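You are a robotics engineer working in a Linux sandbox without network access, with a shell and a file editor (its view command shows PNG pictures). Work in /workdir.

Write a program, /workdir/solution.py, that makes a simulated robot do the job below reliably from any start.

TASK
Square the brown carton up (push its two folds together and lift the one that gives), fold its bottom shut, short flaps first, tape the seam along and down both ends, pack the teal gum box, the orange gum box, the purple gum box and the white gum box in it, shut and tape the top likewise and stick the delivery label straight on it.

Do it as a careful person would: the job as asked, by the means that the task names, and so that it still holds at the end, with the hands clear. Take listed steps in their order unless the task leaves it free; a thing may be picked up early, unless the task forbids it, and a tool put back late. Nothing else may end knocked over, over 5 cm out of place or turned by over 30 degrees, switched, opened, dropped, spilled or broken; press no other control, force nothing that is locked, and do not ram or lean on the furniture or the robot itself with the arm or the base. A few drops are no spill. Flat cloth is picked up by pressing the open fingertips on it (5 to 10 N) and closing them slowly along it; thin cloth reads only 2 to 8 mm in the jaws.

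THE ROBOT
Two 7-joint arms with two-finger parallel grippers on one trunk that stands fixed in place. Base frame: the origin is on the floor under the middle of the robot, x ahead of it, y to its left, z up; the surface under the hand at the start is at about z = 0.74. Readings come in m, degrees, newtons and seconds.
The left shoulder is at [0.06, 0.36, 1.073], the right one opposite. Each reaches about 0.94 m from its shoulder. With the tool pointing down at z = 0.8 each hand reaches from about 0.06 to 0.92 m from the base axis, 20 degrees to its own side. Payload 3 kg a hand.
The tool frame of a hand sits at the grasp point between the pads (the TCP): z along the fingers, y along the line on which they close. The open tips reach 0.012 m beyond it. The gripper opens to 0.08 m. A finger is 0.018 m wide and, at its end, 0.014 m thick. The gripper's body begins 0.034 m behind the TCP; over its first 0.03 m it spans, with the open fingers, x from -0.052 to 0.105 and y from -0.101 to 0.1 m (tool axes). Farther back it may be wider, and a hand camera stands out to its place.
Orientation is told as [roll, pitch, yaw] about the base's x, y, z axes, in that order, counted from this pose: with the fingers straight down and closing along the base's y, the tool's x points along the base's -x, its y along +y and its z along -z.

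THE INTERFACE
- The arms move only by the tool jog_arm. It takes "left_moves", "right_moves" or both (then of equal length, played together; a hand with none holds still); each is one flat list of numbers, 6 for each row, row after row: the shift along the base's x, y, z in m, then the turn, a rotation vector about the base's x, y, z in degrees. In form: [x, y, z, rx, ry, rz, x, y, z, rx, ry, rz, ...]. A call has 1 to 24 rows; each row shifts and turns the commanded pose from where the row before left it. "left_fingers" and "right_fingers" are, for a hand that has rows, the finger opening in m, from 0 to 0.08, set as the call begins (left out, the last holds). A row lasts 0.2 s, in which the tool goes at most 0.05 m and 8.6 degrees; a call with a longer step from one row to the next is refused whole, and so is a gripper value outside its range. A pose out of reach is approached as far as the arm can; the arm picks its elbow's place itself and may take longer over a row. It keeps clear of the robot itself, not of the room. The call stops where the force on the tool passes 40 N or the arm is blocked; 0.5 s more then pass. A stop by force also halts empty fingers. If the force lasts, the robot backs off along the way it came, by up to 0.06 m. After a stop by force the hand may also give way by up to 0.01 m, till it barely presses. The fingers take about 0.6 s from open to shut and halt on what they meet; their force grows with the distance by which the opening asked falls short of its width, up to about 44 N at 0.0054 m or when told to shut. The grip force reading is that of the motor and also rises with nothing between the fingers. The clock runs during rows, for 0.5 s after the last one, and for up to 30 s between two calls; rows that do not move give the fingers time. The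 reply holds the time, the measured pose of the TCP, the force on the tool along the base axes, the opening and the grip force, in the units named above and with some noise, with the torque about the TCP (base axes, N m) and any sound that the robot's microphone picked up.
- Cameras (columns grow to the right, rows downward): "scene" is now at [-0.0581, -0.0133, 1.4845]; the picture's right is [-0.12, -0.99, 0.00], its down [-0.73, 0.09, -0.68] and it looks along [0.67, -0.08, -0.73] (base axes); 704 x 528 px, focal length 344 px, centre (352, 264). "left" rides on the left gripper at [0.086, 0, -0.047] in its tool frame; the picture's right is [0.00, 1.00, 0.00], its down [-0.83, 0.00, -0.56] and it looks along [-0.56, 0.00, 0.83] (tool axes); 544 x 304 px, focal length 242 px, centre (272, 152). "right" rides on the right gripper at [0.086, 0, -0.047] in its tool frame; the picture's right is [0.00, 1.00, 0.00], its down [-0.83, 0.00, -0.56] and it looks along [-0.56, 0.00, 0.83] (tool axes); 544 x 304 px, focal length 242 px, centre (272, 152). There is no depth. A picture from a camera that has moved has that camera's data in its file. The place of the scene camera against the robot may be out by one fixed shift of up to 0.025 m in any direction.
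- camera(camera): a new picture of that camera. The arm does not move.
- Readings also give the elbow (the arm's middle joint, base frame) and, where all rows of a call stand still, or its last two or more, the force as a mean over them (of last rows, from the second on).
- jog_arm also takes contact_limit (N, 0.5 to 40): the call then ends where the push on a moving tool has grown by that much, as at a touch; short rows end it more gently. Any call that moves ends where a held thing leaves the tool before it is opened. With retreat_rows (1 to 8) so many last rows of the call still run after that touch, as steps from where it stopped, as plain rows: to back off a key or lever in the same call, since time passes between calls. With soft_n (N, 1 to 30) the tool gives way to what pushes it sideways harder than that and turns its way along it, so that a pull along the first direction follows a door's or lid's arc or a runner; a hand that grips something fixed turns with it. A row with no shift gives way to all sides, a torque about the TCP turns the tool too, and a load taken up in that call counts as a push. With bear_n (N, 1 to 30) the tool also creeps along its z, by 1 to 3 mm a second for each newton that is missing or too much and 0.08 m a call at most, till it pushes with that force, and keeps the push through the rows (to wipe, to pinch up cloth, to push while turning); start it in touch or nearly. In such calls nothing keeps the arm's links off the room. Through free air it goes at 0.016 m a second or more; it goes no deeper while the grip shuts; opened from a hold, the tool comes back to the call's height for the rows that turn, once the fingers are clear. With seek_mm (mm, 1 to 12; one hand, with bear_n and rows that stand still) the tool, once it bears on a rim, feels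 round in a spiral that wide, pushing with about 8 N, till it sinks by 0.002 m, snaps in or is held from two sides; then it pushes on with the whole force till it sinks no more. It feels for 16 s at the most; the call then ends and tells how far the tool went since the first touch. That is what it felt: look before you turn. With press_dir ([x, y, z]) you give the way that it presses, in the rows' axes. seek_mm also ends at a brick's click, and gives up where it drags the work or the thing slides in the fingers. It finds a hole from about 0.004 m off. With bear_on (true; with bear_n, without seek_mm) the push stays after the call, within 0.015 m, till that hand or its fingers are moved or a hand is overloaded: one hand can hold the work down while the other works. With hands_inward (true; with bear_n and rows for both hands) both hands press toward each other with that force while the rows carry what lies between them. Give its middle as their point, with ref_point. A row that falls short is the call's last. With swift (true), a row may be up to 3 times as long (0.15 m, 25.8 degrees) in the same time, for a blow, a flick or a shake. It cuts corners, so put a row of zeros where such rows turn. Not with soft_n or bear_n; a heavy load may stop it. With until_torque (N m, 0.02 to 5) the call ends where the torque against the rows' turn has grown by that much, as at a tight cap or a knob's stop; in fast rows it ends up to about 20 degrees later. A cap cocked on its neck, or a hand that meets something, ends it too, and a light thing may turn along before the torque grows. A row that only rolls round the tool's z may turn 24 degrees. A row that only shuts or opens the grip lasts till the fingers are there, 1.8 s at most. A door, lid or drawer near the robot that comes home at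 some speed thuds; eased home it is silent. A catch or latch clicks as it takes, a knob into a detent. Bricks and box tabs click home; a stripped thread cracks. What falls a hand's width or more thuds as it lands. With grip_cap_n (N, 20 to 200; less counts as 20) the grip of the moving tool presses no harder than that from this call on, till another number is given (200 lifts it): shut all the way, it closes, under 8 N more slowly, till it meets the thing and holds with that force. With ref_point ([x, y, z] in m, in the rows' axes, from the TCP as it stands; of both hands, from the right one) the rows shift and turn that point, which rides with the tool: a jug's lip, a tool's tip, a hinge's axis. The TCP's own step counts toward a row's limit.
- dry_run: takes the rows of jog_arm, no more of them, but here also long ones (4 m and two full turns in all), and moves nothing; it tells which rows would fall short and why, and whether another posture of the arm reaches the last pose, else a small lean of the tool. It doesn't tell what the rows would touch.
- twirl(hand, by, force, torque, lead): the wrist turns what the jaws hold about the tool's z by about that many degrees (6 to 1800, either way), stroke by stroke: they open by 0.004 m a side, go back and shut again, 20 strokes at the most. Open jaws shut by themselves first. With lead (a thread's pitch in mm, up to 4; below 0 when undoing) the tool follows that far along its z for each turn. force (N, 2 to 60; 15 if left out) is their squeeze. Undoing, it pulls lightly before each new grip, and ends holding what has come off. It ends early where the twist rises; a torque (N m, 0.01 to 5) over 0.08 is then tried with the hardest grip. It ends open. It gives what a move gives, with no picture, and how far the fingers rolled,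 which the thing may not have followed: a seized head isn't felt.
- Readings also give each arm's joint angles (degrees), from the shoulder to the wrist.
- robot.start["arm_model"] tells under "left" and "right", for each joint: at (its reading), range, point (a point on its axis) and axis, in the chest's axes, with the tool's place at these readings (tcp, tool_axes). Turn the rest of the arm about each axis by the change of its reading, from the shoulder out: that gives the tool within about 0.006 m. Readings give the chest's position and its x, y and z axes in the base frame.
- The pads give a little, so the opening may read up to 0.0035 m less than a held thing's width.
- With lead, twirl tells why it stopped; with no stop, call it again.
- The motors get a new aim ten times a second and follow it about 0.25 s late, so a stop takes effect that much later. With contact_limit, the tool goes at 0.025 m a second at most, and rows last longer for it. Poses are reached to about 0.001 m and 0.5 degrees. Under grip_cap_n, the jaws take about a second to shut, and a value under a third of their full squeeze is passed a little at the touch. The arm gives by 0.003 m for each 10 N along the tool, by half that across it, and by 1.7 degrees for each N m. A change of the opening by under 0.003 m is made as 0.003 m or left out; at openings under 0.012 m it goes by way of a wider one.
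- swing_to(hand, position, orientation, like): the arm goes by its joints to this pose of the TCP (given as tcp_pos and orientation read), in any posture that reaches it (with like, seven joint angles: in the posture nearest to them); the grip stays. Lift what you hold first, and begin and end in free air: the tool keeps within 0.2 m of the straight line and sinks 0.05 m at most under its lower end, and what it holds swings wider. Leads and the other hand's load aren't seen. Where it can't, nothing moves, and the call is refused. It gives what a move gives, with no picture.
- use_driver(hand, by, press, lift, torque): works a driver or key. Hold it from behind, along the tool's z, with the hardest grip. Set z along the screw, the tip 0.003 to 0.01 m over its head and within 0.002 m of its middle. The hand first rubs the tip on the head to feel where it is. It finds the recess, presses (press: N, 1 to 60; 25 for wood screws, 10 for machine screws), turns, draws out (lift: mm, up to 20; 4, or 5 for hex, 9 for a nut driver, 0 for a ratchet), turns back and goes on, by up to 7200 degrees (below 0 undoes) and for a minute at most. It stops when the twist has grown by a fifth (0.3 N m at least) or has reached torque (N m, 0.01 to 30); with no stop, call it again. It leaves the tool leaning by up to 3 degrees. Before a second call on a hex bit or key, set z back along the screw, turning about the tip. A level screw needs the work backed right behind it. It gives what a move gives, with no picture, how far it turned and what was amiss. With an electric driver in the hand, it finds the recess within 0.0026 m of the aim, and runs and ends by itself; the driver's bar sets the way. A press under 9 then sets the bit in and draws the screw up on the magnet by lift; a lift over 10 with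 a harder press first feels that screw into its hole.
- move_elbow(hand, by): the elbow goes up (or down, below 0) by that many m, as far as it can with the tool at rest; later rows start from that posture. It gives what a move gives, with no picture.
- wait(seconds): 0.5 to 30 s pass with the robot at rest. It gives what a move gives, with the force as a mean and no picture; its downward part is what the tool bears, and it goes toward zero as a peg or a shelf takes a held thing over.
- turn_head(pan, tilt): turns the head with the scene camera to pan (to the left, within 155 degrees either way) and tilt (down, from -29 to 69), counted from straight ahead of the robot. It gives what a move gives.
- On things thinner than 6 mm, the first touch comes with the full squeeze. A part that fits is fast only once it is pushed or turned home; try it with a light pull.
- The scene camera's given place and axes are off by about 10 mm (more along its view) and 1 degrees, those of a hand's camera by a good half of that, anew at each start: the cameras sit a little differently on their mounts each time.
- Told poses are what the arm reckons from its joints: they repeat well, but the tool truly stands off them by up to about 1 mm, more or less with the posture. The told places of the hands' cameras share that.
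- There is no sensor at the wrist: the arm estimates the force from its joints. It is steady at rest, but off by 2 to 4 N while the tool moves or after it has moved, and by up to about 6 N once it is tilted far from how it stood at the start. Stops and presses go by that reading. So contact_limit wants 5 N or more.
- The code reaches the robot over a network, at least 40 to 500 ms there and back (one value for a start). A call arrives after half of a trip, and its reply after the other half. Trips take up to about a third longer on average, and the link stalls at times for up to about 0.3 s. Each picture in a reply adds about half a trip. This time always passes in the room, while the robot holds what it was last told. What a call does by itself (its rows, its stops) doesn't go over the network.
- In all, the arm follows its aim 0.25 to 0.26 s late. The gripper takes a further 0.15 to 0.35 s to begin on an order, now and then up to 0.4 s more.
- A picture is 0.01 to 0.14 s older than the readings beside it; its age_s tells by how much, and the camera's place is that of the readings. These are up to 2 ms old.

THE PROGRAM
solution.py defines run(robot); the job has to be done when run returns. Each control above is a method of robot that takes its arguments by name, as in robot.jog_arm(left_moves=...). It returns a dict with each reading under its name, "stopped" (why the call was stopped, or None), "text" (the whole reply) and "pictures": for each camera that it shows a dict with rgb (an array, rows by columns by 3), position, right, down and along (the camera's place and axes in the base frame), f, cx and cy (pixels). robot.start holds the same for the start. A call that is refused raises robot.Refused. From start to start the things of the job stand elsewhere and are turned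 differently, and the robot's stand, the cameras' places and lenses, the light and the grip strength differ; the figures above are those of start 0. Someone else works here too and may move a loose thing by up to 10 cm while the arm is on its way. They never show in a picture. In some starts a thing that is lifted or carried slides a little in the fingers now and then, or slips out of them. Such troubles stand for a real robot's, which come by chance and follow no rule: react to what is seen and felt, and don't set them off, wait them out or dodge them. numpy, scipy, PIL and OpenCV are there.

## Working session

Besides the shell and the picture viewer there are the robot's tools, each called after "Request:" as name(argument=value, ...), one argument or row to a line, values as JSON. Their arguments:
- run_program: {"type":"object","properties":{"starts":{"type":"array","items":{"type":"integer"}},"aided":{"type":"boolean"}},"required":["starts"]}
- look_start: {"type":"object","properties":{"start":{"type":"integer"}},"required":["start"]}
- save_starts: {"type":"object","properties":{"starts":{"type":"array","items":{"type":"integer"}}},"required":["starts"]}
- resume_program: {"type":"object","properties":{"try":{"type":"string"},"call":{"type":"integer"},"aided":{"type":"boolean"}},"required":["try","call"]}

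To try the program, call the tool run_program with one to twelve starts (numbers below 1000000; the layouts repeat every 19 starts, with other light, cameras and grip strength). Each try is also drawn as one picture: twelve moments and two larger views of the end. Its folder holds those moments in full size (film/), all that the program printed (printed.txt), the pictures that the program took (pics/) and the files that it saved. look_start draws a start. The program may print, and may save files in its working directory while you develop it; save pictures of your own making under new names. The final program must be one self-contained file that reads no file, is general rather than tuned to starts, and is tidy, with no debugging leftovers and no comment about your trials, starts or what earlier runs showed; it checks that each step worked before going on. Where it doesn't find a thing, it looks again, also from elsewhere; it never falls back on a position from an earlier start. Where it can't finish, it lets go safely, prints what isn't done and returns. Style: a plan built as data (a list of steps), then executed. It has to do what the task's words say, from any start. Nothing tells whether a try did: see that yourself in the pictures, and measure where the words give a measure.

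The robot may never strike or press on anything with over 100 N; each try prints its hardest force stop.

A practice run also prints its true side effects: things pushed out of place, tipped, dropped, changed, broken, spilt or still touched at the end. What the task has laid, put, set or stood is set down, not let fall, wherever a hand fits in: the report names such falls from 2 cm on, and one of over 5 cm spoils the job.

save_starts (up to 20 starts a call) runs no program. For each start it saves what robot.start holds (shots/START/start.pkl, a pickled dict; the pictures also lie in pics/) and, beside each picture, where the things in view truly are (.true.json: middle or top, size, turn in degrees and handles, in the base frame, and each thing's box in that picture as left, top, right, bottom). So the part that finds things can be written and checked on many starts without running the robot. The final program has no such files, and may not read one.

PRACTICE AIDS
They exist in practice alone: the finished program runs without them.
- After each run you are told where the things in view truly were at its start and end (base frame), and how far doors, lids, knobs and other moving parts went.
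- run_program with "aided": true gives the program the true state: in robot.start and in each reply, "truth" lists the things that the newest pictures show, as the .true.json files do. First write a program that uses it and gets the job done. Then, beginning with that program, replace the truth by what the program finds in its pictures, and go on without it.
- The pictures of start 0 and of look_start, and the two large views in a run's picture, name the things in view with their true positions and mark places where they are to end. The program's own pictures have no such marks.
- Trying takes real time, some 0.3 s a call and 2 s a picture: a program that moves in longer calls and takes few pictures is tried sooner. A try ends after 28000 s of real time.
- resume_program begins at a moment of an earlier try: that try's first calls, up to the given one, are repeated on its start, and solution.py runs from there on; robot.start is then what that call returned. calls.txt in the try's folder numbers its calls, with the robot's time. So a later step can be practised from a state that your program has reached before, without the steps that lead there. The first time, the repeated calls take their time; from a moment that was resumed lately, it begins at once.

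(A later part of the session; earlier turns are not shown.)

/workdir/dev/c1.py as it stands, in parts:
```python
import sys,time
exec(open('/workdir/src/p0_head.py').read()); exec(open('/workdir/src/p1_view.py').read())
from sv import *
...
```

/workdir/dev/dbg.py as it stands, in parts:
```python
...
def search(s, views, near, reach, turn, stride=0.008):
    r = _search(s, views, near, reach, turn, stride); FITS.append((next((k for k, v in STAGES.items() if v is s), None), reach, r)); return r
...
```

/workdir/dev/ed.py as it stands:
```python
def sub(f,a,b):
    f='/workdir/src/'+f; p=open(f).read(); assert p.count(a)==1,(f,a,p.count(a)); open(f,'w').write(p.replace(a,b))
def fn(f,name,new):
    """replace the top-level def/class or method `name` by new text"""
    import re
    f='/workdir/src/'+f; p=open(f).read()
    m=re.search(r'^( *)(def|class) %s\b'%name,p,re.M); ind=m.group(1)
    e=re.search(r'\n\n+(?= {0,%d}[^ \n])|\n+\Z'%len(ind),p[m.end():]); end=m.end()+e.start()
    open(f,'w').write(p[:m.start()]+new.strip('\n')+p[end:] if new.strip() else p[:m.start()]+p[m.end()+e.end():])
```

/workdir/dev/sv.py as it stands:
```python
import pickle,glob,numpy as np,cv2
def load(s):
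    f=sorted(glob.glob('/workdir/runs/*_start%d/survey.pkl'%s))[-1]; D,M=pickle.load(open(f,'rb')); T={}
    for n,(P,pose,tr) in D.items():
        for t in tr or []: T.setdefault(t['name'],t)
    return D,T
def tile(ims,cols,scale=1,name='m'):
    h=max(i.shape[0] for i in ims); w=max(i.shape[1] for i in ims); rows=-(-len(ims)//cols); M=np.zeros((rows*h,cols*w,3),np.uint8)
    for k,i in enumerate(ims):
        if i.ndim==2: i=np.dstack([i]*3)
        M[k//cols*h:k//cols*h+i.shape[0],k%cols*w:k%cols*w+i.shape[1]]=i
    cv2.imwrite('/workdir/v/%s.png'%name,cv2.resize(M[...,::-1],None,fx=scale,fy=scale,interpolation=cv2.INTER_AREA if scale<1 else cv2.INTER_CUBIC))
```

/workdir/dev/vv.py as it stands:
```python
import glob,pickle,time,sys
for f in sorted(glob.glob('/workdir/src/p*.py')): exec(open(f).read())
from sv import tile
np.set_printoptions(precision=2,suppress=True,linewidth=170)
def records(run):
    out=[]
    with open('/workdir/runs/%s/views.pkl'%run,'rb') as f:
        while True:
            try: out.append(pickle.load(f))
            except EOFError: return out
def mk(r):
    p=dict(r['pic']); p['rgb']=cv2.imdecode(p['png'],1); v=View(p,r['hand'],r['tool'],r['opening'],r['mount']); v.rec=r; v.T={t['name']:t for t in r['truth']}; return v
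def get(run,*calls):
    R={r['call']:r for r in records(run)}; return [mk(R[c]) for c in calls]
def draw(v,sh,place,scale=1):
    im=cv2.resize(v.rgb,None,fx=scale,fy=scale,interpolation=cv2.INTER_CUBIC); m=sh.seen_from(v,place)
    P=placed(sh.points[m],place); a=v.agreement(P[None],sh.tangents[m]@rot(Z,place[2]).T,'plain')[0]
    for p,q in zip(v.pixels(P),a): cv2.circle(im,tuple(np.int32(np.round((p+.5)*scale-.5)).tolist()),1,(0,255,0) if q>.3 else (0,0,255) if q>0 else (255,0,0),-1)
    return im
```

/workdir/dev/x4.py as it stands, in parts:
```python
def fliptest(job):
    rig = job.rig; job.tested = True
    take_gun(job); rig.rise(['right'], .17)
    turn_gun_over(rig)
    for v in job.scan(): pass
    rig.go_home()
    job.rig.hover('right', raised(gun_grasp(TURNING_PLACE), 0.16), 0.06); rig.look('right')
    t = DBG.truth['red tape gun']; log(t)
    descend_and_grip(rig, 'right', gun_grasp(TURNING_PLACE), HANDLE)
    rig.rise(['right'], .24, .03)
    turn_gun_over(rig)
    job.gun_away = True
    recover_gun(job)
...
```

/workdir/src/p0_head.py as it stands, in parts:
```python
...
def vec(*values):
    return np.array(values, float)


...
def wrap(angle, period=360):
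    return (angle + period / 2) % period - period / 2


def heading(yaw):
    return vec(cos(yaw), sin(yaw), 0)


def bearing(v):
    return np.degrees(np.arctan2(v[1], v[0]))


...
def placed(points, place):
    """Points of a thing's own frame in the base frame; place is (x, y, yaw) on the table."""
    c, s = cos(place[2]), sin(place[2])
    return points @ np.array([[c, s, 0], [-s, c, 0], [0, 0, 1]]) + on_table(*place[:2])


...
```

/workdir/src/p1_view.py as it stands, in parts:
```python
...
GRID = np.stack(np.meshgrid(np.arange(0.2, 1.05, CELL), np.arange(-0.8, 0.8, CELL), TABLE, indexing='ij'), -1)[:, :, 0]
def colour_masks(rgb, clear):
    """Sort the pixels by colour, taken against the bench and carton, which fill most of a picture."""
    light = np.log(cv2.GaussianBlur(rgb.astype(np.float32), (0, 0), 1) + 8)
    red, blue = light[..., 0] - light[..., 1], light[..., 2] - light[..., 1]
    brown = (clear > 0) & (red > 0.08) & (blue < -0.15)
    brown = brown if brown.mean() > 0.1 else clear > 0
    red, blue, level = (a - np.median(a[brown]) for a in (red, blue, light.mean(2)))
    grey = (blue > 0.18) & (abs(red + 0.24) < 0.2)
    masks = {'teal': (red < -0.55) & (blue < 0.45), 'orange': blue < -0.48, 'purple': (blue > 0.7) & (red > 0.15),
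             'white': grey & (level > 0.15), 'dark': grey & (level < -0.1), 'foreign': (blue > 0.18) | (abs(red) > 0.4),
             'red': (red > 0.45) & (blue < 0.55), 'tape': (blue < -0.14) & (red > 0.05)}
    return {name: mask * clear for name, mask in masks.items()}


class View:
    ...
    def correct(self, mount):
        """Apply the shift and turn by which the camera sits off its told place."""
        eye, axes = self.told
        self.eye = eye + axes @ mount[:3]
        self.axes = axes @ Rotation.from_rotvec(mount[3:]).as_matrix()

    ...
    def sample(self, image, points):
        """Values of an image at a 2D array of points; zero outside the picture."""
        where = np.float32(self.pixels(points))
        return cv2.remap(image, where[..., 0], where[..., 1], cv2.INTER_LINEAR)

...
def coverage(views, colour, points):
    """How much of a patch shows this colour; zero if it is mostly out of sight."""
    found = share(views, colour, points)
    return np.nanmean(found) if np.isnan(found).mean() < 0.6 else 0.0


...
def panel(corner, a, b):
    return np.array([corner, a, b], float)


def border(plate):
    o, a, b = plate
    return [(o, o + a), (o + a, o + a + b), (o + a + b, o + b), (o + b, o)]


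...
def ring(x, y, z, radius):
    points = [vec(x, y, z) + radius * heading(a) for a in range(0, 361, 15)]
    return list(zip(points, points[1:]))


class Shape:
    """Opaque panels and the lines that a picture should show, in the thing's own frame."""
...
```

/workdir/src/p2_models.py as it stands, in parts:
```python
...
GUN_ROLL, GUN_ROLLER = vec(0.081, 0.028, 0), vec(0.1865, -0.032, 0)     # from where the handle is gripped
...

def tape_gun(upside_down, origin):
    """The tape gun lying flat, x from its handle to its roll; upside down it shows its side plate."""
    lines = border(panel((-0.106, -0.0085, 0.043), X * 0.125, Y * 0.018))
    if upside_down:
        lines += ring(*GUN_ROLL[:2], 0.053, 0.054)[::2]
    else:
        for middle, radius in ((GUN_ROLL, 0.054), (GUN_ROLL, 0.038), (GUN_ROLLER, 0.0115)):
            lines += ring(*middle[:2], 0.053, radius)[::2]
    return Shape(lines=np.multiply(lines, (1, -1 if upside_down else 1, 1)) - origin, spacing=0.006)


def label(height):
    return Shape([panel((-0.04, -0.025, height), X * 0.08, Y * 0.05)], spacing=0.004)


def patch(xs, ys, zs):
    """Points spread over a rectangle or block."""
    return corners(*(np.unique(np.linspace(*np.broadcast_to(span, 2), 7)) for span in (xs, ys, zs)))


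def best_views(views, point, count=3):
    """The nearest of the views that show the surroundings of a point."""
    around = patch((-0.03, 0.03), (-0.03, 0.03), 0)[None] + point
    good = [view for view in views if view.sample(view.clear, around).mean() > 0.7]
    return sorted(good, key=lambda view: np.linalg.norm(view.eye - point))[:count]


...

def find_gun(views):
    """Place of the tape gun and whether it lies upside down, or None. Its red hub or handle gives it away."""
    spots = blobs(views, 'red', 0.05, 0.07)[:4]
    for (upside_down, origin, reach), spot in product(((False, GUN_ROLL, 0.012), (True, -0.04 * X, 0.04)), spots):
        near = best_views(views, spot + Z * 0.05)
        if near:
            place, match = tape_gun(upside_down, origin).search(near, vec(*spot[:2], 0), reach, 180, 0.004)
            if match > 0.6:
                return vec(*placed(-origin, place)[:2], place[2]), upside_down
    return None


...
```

View /workdir/v/m.png

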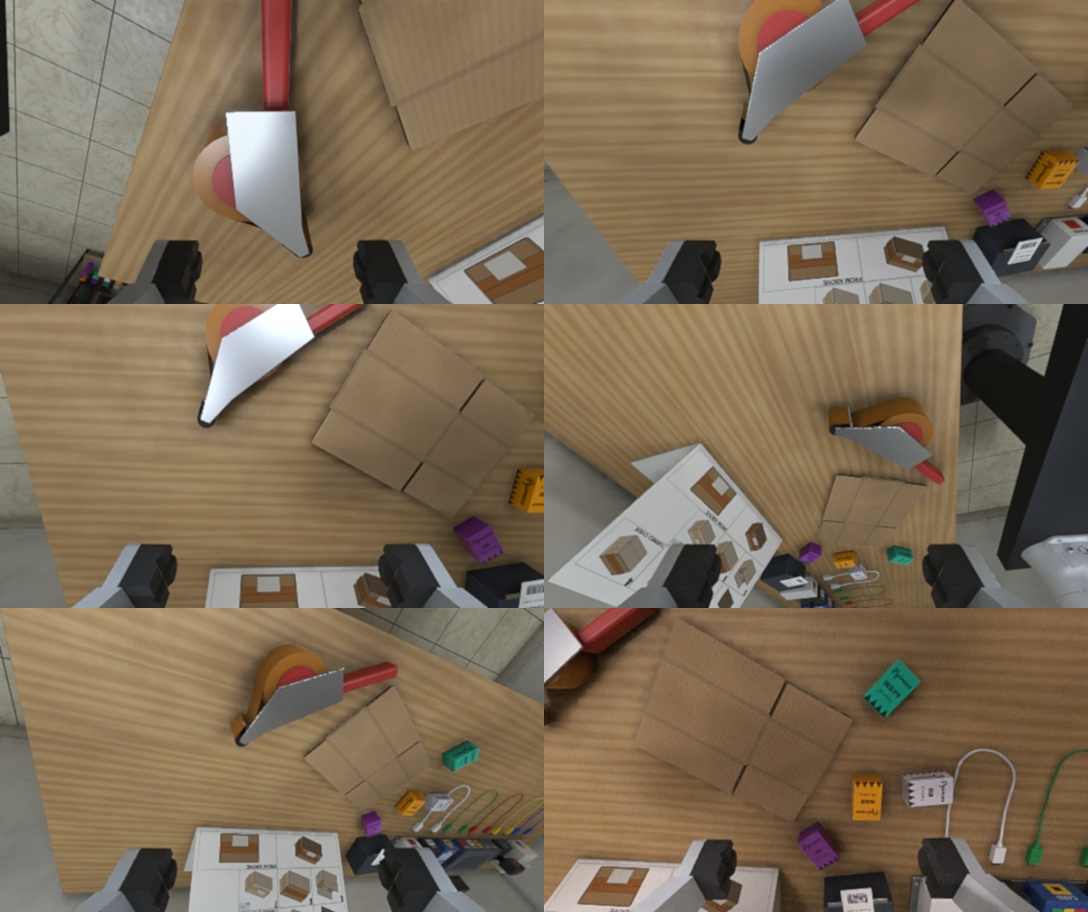

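```bash
cd /workdir/dev; cat > a.py <<'E'
exec(open('vv.py').read())
ims=[]
def ortho(v,place,z,slope=0,flip=1):
    xs=np.arange(-.13,.22,.0005); ys=np.arange(.1,-.1,-.0005)
    G=np.stack(np.meshgrid(xs,ys*flip,z),-1)[:,:,0]; G[...,2]+=slope*(G[...,0]-.08)
    im=v.sample(v.rgb,placed(G,place)).copy()
    for x in np.arange(-.12,.22,.02): 
        c=int((x+.13)/.0005); im[::4,c]=(0,0,255); cv2.putText(im,'%d'%round(x*1e3),(c-10,12),0,.35,(0,0,255))
    for y in np.arange(-.08,.1,.02):
        r=int((.1-y)/.0005); im[r,::4]=(0,0,255); cv2.putText(im,'%d'%round(y*1e3),(0,r),0,.35,(0,0,255))
    return im
for run in ('046_start5','046_start1'):
    R=records(run); v=mk(R[-1]); t=v.T['red tape gun']; print(t)
    p=placed(vec(-.045,.0186,0),(*t['centre'][:2],t['yaw'])); place=vec(*p[:2],t['yaw'])
    ims+=[ortho(v,place,.0585,.06,-1),ortho(v,place,.043,.06,-1)]
v=mk(R[8]); t=v.T['red tape gun']; p=placed(vec(-.045,-.0186,0),(*t['centre'][:2],t['yaw'])); place=vec(*p[:2],t['yaw'])
ims+=[ortho(v,place,.055),ortho(v,place,.043)]
tile(ims,2)
E
python3 a.py
```

```text
{'name': 'red tape gun', 'centre': [0.446, -0.282, 0.767], 'size': [0.307, 0.125, 0.058], 'yaw': -60.0, 'tilt': 176, 'foot_top_z': [0.727, 0.808], 'handles': [[0.414, -0.193, 0.761]]}
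{'name': 'red tape gun', 'centre': [0.445, -0.283, 0.767], 'size': [0.307, 0.125, 0.058], 'yaw': -60.0, 'tilt': 176, 'foot_top_z': [0.727, 0.808], 'handles': [[0.413, -0.193, 0.761]]}
```

View /workdir/v/m.png

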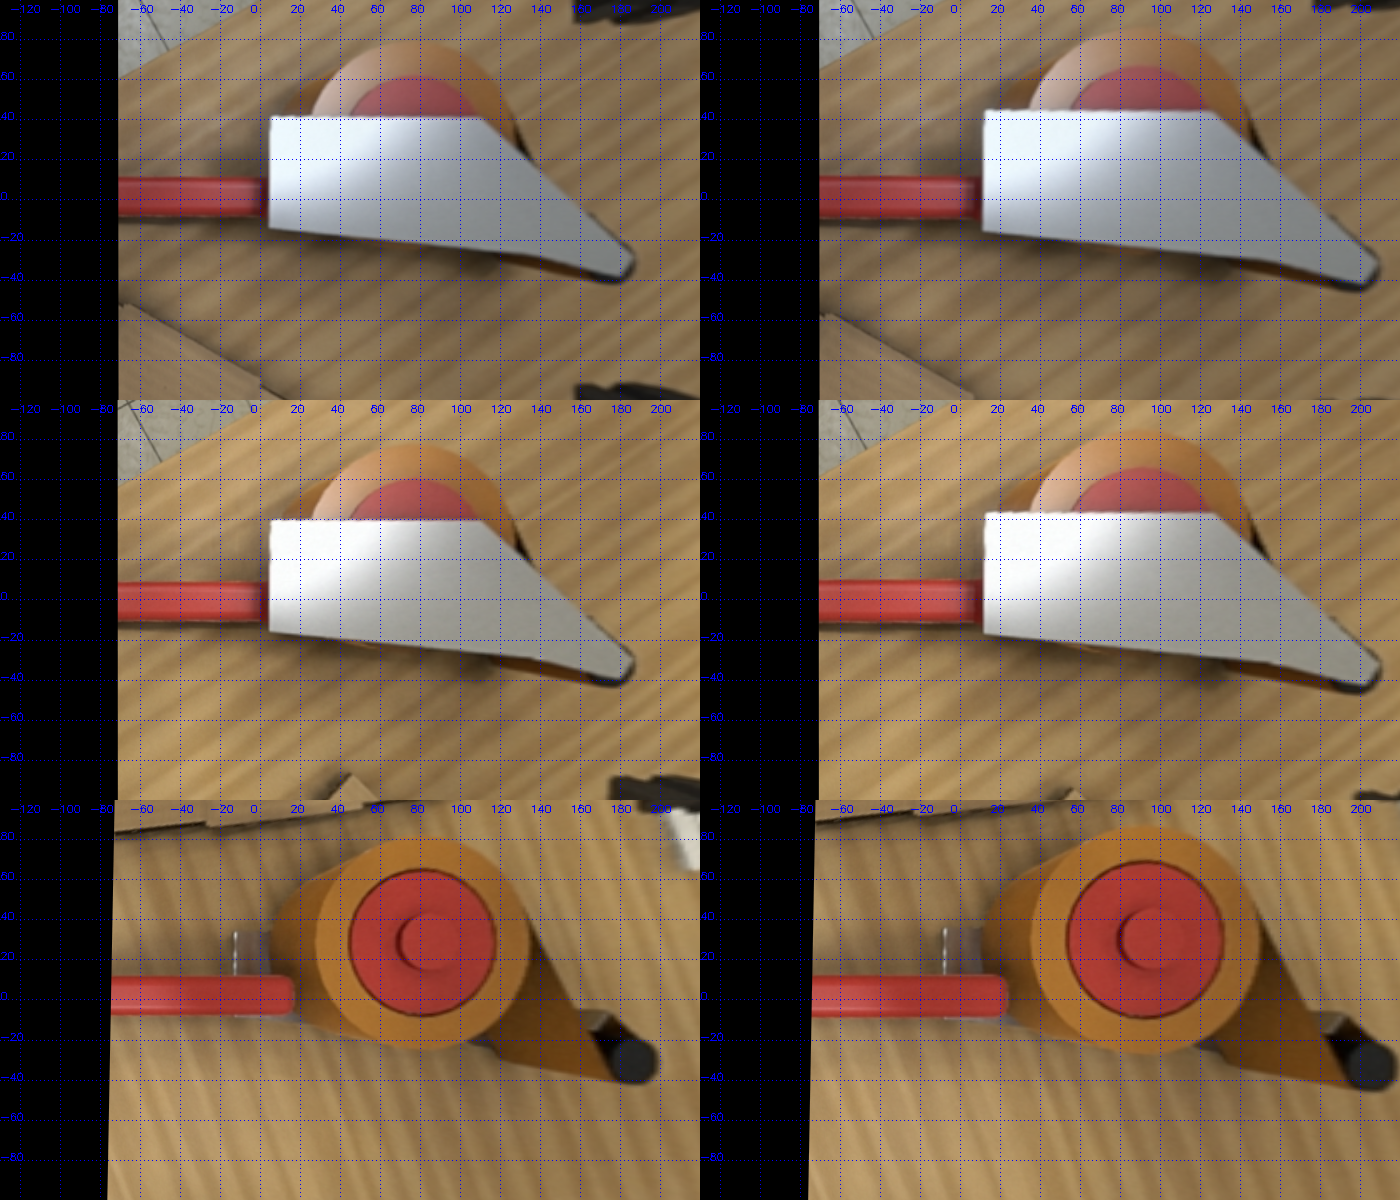

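```bash
cd /workdir/dev; cat > a.py <<'E'
from ed import *
fn('p2_models.py','tape_gun','''
def tape_gun(upside_down):
    """The tape gun lying flat, x from its grip to its roll; upside down it shows its side plate."""
    if upside_down:
        plate = [vec(x, y, 0.056) for x, y in ((0.004, -0.015), (0.004, 0.041), (0.114, 0.041), (0.196, -0.03),
                                               (0.187, -0.042), (0.141, -0.03), (0.004, -0.015))]
        lines = [*zip(plate, plate[1:]), *ring(*GUN_ROLL[:2], 0.053, 0.054)[2:10:2],
                 *border(panel((-0.106, -0.009, 0.034), vec(0.1, 0, 0.006), Y * 0.018))[::2]]
    else:
        lines = border(panel((-0.106, -0.0085, 0.043), X * 0.125, Y * 0.018))
        for middle, radius in ((GUN_ROLL, 0.054), (GUN_ROLL, 0.038), (GUN_ROLLER, 0.0115)):
            lines += ring(*middle[:2], 0.053, radius)[::2]
    return Shape(lines=np.multiply(lines, (1, -1 if upside_down else 1, 1)), spacing=0.006)
''')
fn('p2_models.py','find_gun','''
def red_bars(views):
    """Middles and directions of the long red patches that single pictures show, the longest first."""
    bars = []
    for view in views:
        red = ndimage.binary_opening(view.sample(view.colours['red'], GRID + Z * 0.035) > 0.5, np.ones((3, 3)))
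        patches, count = ndimage.label(red)
        for cells in (GRID[patches == number + 1] for number in range(count)):
            spread, axes = np.linalg.eigh(np.cov(cells[:, :2].T))
            width, length = np.sqrt(12 * spread)
            if 0.05 < length < 0.18 and width < length / 2:
                bars.append((length, cells.mean(0), bearing(axes[:, 1])))
    return [bar[1:] for bar in sorted(bars, key=itemgetter(0), reverse=True)]


def fit_gun(views, near, upside_down, reach):
    place, match = tape_gun(upside_down).search(views, near, reach, 10, 0.004)
    handle = placed(patch((-0.05, -0.01), (-0.005, 0.005), 0.04), place)
    return match * (coverage(views, 'red', handle) > 0.6), place, upside_down


def find_gun(views):
    """Place of the tape gun and whether it lies upside down, or None. Its red handle gives it away."""
    for middle, yaw in red_bars(views)[:4]:
        near = best_views([view for view in views if coverage([view], 'red', middle + Z * 0.035) > 0.5], middle)
        fits = [fit_gun(near, vec(*(middle + heading(way) * 0.044)[:2], way), upside_down, 0.04)
                for way, upside_down in product((yaw, yaw + 180), (False, True)) if near]
        match, *found = max(fits, key=itemgetter(0), default=(0,))
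        if match > 0.55:
            return found
    return None
''')
E
python3 a.py; cat > g5.py <<'E'
exec(open('vv.py').read())
_fg=fit_gun; FL=[]
def fit_gun(*a):
    r=_fg(*a); FL.append(r[0]); return r
def test(tag,V):
    FL.clear(); t0=time.time(); r=find_gun(V); t=next((v.T['red tape gun'] for v in V if 'red tape gun' in v.T),None); e=''
    if r and t:
        p=placed(vec(-.045,.0186 if t['tilt']>90 else -.0186,0),(*t['centre'][:2],t['yaw'])); e=vec(*(r[0][:2]-p[:2])*1e3,wrap(r[0][2]-t['yaw']))
    print(tag,r,e,np.array(FL),'%.1fs'%(time.time()-t0))
if __name__=='__main__':
  for run in ['045_start%d'%k for k in (0,2,4,5,6,7,9,15)]+['046_start%d'%k for k in (1,3,5,12)]+['044_start%d'%k for k in (1,16,18)]:
    R=records(run); V=[mk(r) for r in R[:8]]; m={r['hand']:r['mount'] for r in R[8:]}
    for v in V: v.correct(m.get(v.hand,np.zeros(6)))
    test(run,V)
  for run in ('046_start1','046_start5','046_start12'):
    R=records(run); V=[mk(r) for r in R[-13:]]
    for n in (2,4,8,12): test(run+' flip %d'%n,V[:n])
    test(' over',V[-1:]); test(' home',[mk(R[8])])
  test('9 drop',get('045_start9',241,242)); test('9 drop home',get('045_start9',234,235))
E
python3 g5.py
```

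```text
045_start0 [array([  0.62,  -0.55, 346.65]), False] [ 0.26  0.84 -0.35] [0.48 0.3  0.8  0.35] 0.9s
045_start2 [array([ 0.54, -0.58,  5.14]), False] [ 1.54 -1.16  0.14] [0.52 0.39 0.84 0.  ] 0.9s
045_start4 [array([ 0.65, -0.47,  8.94]), False] [ 1.02  2.29 -0.06] [0.45 0.31 0.84 0.27] 0.9s
045_start5 [array([  0.61,  -0.46, 357.54]), False] [ 1.08  0.22 -0.46] [0.49 0.35 0.84 0.25] 0.9s
045_start6 [array([  0.61,  -0.52, 352.15]), False] [-0.95  0.87  0.15] [0.47 0.27 0.85 0.  ] 0.9s
045_start7 [array([  0.62,  -0.56, 353.56]), False] [-0.1   1.45 -0.44] [0.5  0.35 0.8  0.37] 0.9s
045_start9 [array([  0.63,  -0.41, 354.18]), False] [ 1.08 -1.14  0.18] [0.44 0.28 0.84 0.  ] 0.9s
045_start15 [array([  0.44,  -0.51, 180.72]), False] [-86.18   0.49 179.72] [0.64 0.   0.   0.  ] 0.9s
046_start1 [array([  0.6 ,  -0.37, 337.62]), False] [ 1.6   1.12 -0.38] [0.45 0.25 0.84 0.23] 0.9s
046_start3 [array([ 0.58, -0.44,  4.49]), False] [ 0.37 -0.08 -0.51] [0.5  0.37 0.82 0.24] 0.9s
046_start5 [array([  0.61,  -0.47, 357.42]), False] [ 0.6  -0.41 -0.58] [0.49 0.35 0.84 0.26] 0.9s
046_start12 [array([ 0.63, -0.56, 24.33]), False] [ 0.55 -0.9   0.33] [0.59 0.43 0.79 0.32] 0.9s
044_start1 [array([  0.61,  -0.37, 337.65]), False] [ 1.93  0.91 -0.35] [0.45 0.24 0.84 0.22] 0.9s
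044_start16 [array([  0.62,  -0.56, 356.03]), False] [2.51 1.12 0.03] [0.57 0.38 0.85 0.4 ] 0.9s
044_start18 [array([  0.58,  -0.49, 340.44]), False] [-0.07  0.28  0.44] [0.5  0.31 0.86 0.27] 0.6s
046_start1 flip 2 [array([  0.44,  -0.24, 300.46]), True] [ 0.63 -0.67  0.46] [0.   0.   0.21 0.58] 0.6s
046_start1 flip 4 [array([  0.44,  -0.24, 300.45]), True] [-0.04 -0.39  0.45] [0.   0.   0.   0.69] 0.9s
046_start1 flip 8 [array([  0.44,  -0.24, 300.52]), True] [ 0.44 -0.75  0.52] [0.   0.   0.   0.   0.28 0.21 0.19 0.64] 1.8s
046_start1 flip 12 [array([  0.44,  -0.24, 301.21]), True] [-0.72 -0.36  1.21] [0.28 0.24 0.21 0.67] 0.9s
 over [array([  0.44,  -0.23, 299.27]), True] [ 1.12  0.34 -0.73] [0.4  0.33 0.27 0.91] 0.3s
 home [array([  0.61,  -0.37, 337.36]), False] [ 2.52  1.25 -0.64] [0.5  0.43 0.87 0.  ] 0.3s
046_start5 flip 2 [array([  0.44,  -0.24, 300.47]), True] [-0.56 -1.66  0.47] [0.   0.25 0.   0.6 ] 0.6s
046_start5 flip 4 [array([  0.44,  -0.24, 300.47]), True] [-0.56 -1.66  0.47] [0.   0.31 0.   0.48 0.   0.25 0.   0.6 ] 1.2s
046_start5 flip 8 [array([  0.44,  -0.24, 300.41]), True] [-0.56 -1.61  0.41] [0.   0.31 0.   0.48 0.   0.   0.   0.68] 1.5s
046_start5 flip 12 [array([  0.44,  -0.23, 299.79]), True] [-0.17 -0.4  -0.21] [0.   0.   0.   0.73] 1.0s
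 over [array([  0.44,  -0.23, 299.59]), True] [-0.52 -0.63 -0.41] [0.39 0.33 0.23 0.91] 0.3s
 home [array([  0.61,  -0.46, 356.88]), False] [ 0.17  0.24 -1.12] [0.49 0.42 0.86 0.26] 0.3s
046_start12 flip 2 None  [0.26 0.25 0.23 0.49 0.26 0.26 0.23 0.49] 1.2s
046_start12 flip 4 [array([  0.44,  -0.24, 299.41]), True] [ 0.65 -0.69 -0.59] [0.   0.   0.   0.62] 0.9s
046_start12 flip 8 [array([  0.44,  -0.24, 299.22]), True] [ 0.06 -0.46 -0.78] [0.  0.  0.  0.8] 0.9s
046_start12 flip 12 [array([  0.44,  -0.24, 299.45]), True] [ 1.45  0.2  -0.55] [0.28 0.21 0.25 0.7 ] 0.9s
 over [array([  0.44,  -0.25, 298.63]), True] [ 2.83 -6.7  -1.37] [0.49 0.42 0.   0.85] 0.3s
 home [array([ 0.63, -0.56, 24.49]), False] [ 1.17 -0.61  0.49] [0.51 0.42 0.85 0.  ] 0.3s
9 drop [array([  0.81,  -0.15, 155.36]), False]  [0.75 0.   0.34 0.  ] 0.3s
9 drop home None  [0.52 0.   0.27 0.26 0.45 0.27 0.28 0.  ] 0.9s
```

```bash
cd /workdir/dev; cat > a.py <<'E'
__name__='x'; exec(open('g5.py').read())
R=records('045_start15'); V=[mk(r) for r in R[:8]]; m={r['hand']:r['mount'] for r in R[8:]}
for v in V: v.correct(m.get(v.hand,np.zeros(6)))
print(red_bars(V), V[1].T['red tape gun'])
middle,yaw=red_bars(V)[0]
near = best_views([view for view in V if coverage([view], 'red', middle + Z * 0.035) > 0.5], middle)
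tile([v.rgb for v in near]+[np.uint8(v.colours['red']*255) for v in near],3,.7)
for way in (yaw,yaw+180): print(tape_gun(False).search(near, vec(*(middle + heading(way) * 0.044)[:2], way), .04,10,.004))
E
python3 a.py
```

```text
[(array([ 0.49, -0.51,  0.74]), np.float64(175.60518658402586)), (array([ 0.47, -0.51,  0.74]), np.float64(-173.67468541817084)), (array([ 0.48, -0.5 ,  0.74]), np.float64(0.0))] {'name': 'red tape gun', 'centre': [0.57, -0.493, 0.769], 'size': [0.307, 0.125, 0.058], 'yaw': 1.0, 'tilt': 0, 'foot_top_z': [0.74, 0.798], 'handles': [[0.476, -0.511, 0.769]]}
(array([  0.44,  -0.51, 180.72]), np.float64(0.6412695570424538))
(array([  0.53,  -0.51, 360.46]), np.float64(0.8701608198526185))
```

View /workdir/v/m.png

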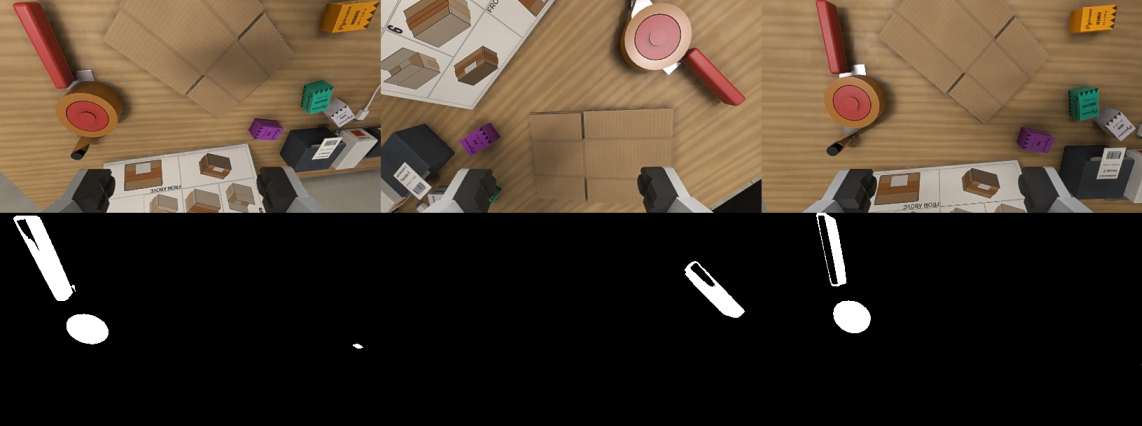

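```bash
cd /workdir/dev; cat > a.py <<'E'
from ed import *
sub('p1_view.py',"""'red': (red > 0.45) & (blue < 0.55), 'tape'""","""'red': (red + 1.5 * blue.clip(max=0.3) > 0.45) & (abs(blue - 0.3) < 0.3),
             'tape'""")
fn('p2_models.py','fit_gun','''
def fit_gun(views, near, upside_down, reach):
    """Match, place and side of the gun near a place; no match unless its handle and hub show red."""
    place, match = tape_gun(upside_down).search(views, near, reach, 10, 0.004)
    handle = patch((-0.05, -0.01), (-0.005, 0.005), 0.04)
    hub = patch((0.07, 0.09), (-0.058, -0.048) if upside_down else (0.02, 0.04), 0.053)
    red = min(coverage(views, 'red', placed(points, place)) for points in (handle, hub))
    return match * (red > 0.3), place, upside_down
''')
E
python3 a.py; python3 g5.py | cut -c1-130; cat > a.py <<'E'
__name__='x'; exec(open('g5.py').read())
ims=[]
for run,k in (('045_start15',5),('045_start15',7),('045_start5',1),('045_start7',3),('046_start5',-1),('045_start2',4)):
    v=mk(records(run)[k]); im=v.rgb.copy(); im[v.colours['red']>0]=(0,255,0); ims.append(im)
tile(ims,3,.7)
E
python3 a.py
```

```text
045_start0 [array([  0.62,  -0.55, 346.66]), False] [ 0.17  0.87 -0.34] [0.  0.  0.8 0. ] 0.9s
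045_start2 [array([ 0.54, -0.58,  5.08]), False] [ 1.52 -1.16  0.08] [0.   0.   0.84 0.  ] 0.9s
045_start4 [array([ 0.65, -0.47,  9.09]), False] [1.48 1.95 0.09] [0.   0.   0.84 0.  ] 0.9s
045_start5 [array([  0.61,  -0.46, 357.67]), False] [ 1.16  0.1  -0.33] [0.   0.   0.84 0.  ] 0.9s
045_start6 [array([  0.61,  -0.52, 351.94]), False] [-1.06  1.09 -0.06] [0.   0.   0.85 0.  ] 0.9s
045_start7 [array([  0.62,  -0.56, 353.57]), False] [-0.13  1.47 -0.43] [0.  0.  0.8 0. ] 0.9s
045_start9 [array([  0.63,  -0.41, 354.19]), False] [ 1.04 -1.09  0.19] [0.   0.   0.84 0.  ] 0.8s
045_start15 [array([ 0.53, -0.51,  0.48]), False] [ 0.42  0.43 -0.52] [0.   0.   0.87 0.  ] 0.9s
046_start1 [array([  0.6 ,  -0.37, 337.64]), False] [ 1.68  1.17 -0.36] [0.   0.   0.84 0.  ] 0.8s
046_start3 [array([ 0.58, -0.44,  4.68]), False] [ 0.05 -0.07 -0.32] [0.   0.   0.82 0.  ] 0.9s
046_start5 [array([  0.61,  -0.47, 357.59]), False] [ 1.05 -0.52 -0.41] [0.   0.   0.84 0.  ] 0.9s
046_start12 [array([ 0.63, -0.56, 24.31]), False] [ 0.55 -0.85  0.31] [0.   0.   0.79 0.  ] 0.9s
044_start1 [array([  0.61,  -0.37, 337.64]), False] [ 1.87  0.96 -0.36] [0.   0.   0.84 0.  ] 0.9s
044_start16 [array([ 0.62, -0.56, -3.99]), False] [2.49 1.13 0.01] [0.   0.   0.85 0.  ] 0.9s
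044_start18 [array([  0.58,  -0.49, 340.51]), False] [0.19 0.3  0.51] [0.   0.   0.87 0.  ] 0.9s
046_start1 flip 2 [array([  0.44,  -0.24, 300.46]), True] [ 0.64 -0.69  0.46] [0.   0.   0.   0.58] 0.6s
046_start1 flip 4 [array([  0.44,  -0.24, 300.46]), True] [-0.01 -0.36  0.46] [0.   0.   0.   0.69] 0.9s
046_start1 flip 8 [array([  0.44,  -0.24, 300.47]), True] [-0.23 -0.37  0.47] [0.   0.   0.   0.83] 0.9s
046_start1 flip 12 [array([  0.44,  -0.23, 300.22]), True] [-0.39  0.11  0.22] [0.   0.   0.   0.69] 0.9s
 over [array([  0.44,  -0.23, 299.28]), True] [ 1.08  0.37 -0.72] [0.   0.   0.   0.91] 0.3s
 home [array([  0.61,  -0.37, 337.37]), False] [ 2.62  1.25 -0.63] [0.   0.   0.87 0.  ] 0.3s
046_start5 flip 2 [array([  0.44,  -0.24, 300.46]), True] [-0.53 -1.68  0.46] [0.  0.  0.  0.6] 0.6s
046_start5 flip 4 [array([  0.44,  -0.24, 300.41]), True] [-0.64 -1.68  0.41] [0.  0.  0.  0.7] 0.8s
046_start5 flip 8 [array([  0.44,  -0.24, 300.71]), True] [-1.38 -1.95  0.71] [0.   0.   0.   0.85] 0.8s
046_start5 flip 12 [array([  0.44,  -0.23, 299.81]), True] [-0.18 -0.47 -0.19] [0.   0.   0.   0.73] 0.8s
 over [array([  0.44,  -0.23, 299.62]), True] [-0.53 -0.61 -0.38] [0.   0.   0.   0.91] 0.3s
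 home [array([  0.61,  -0.46, 356.93]), False] [ 0.32  0.23 -1.07] [0.   0.   0.86 0.  ] 0.3s
046_start12 flip 2 None  [0.   0.   0.   0.49 0.   0.   0.   0.49 0.   0.   0.   0.   0.   0.   0.   0.  ] 1.6s
046_start12 flip 4 [array([  0.44,  -0.24, 299.39]), True] [ 0.64 -0.69 -0.61] [0.   0.   0.   0.62] 0.8s
046_start12 flip 8 [array([  0.44,  -0.24, 299.24]), True] [-0.05 -0.4  -0.76] [0.  0.  0.  0.8] 0.8s
046_start12 flip 12 [array([  0.44,  -0.24, 299.21]), True] [ 0.04 -0.47 -0.79] [0.  0.  0.  0.8] 0.9s
 over [array([  0.44,  -0.25, 298.64]), True] [ 2.93 -6.72 -1.36] [0.   0.   0.   0.85] 0.3s
 home [array([ 0.63, -0.56, 24.53]), False] [ 1.13 -0.68  0.53] [0.   0.   0.85 0.  ] 0.3s
9 drop [array([  0.81,  -0.15, 155.41]), False]  [0.75 0.   0.   0.  ] 0.3s
9 drop home None  [0.52 0.   0.   0.   0.   0.   0.   0.   0.   0.   0.   0.   0.   0.   0.   0.  ] 1.7s
```

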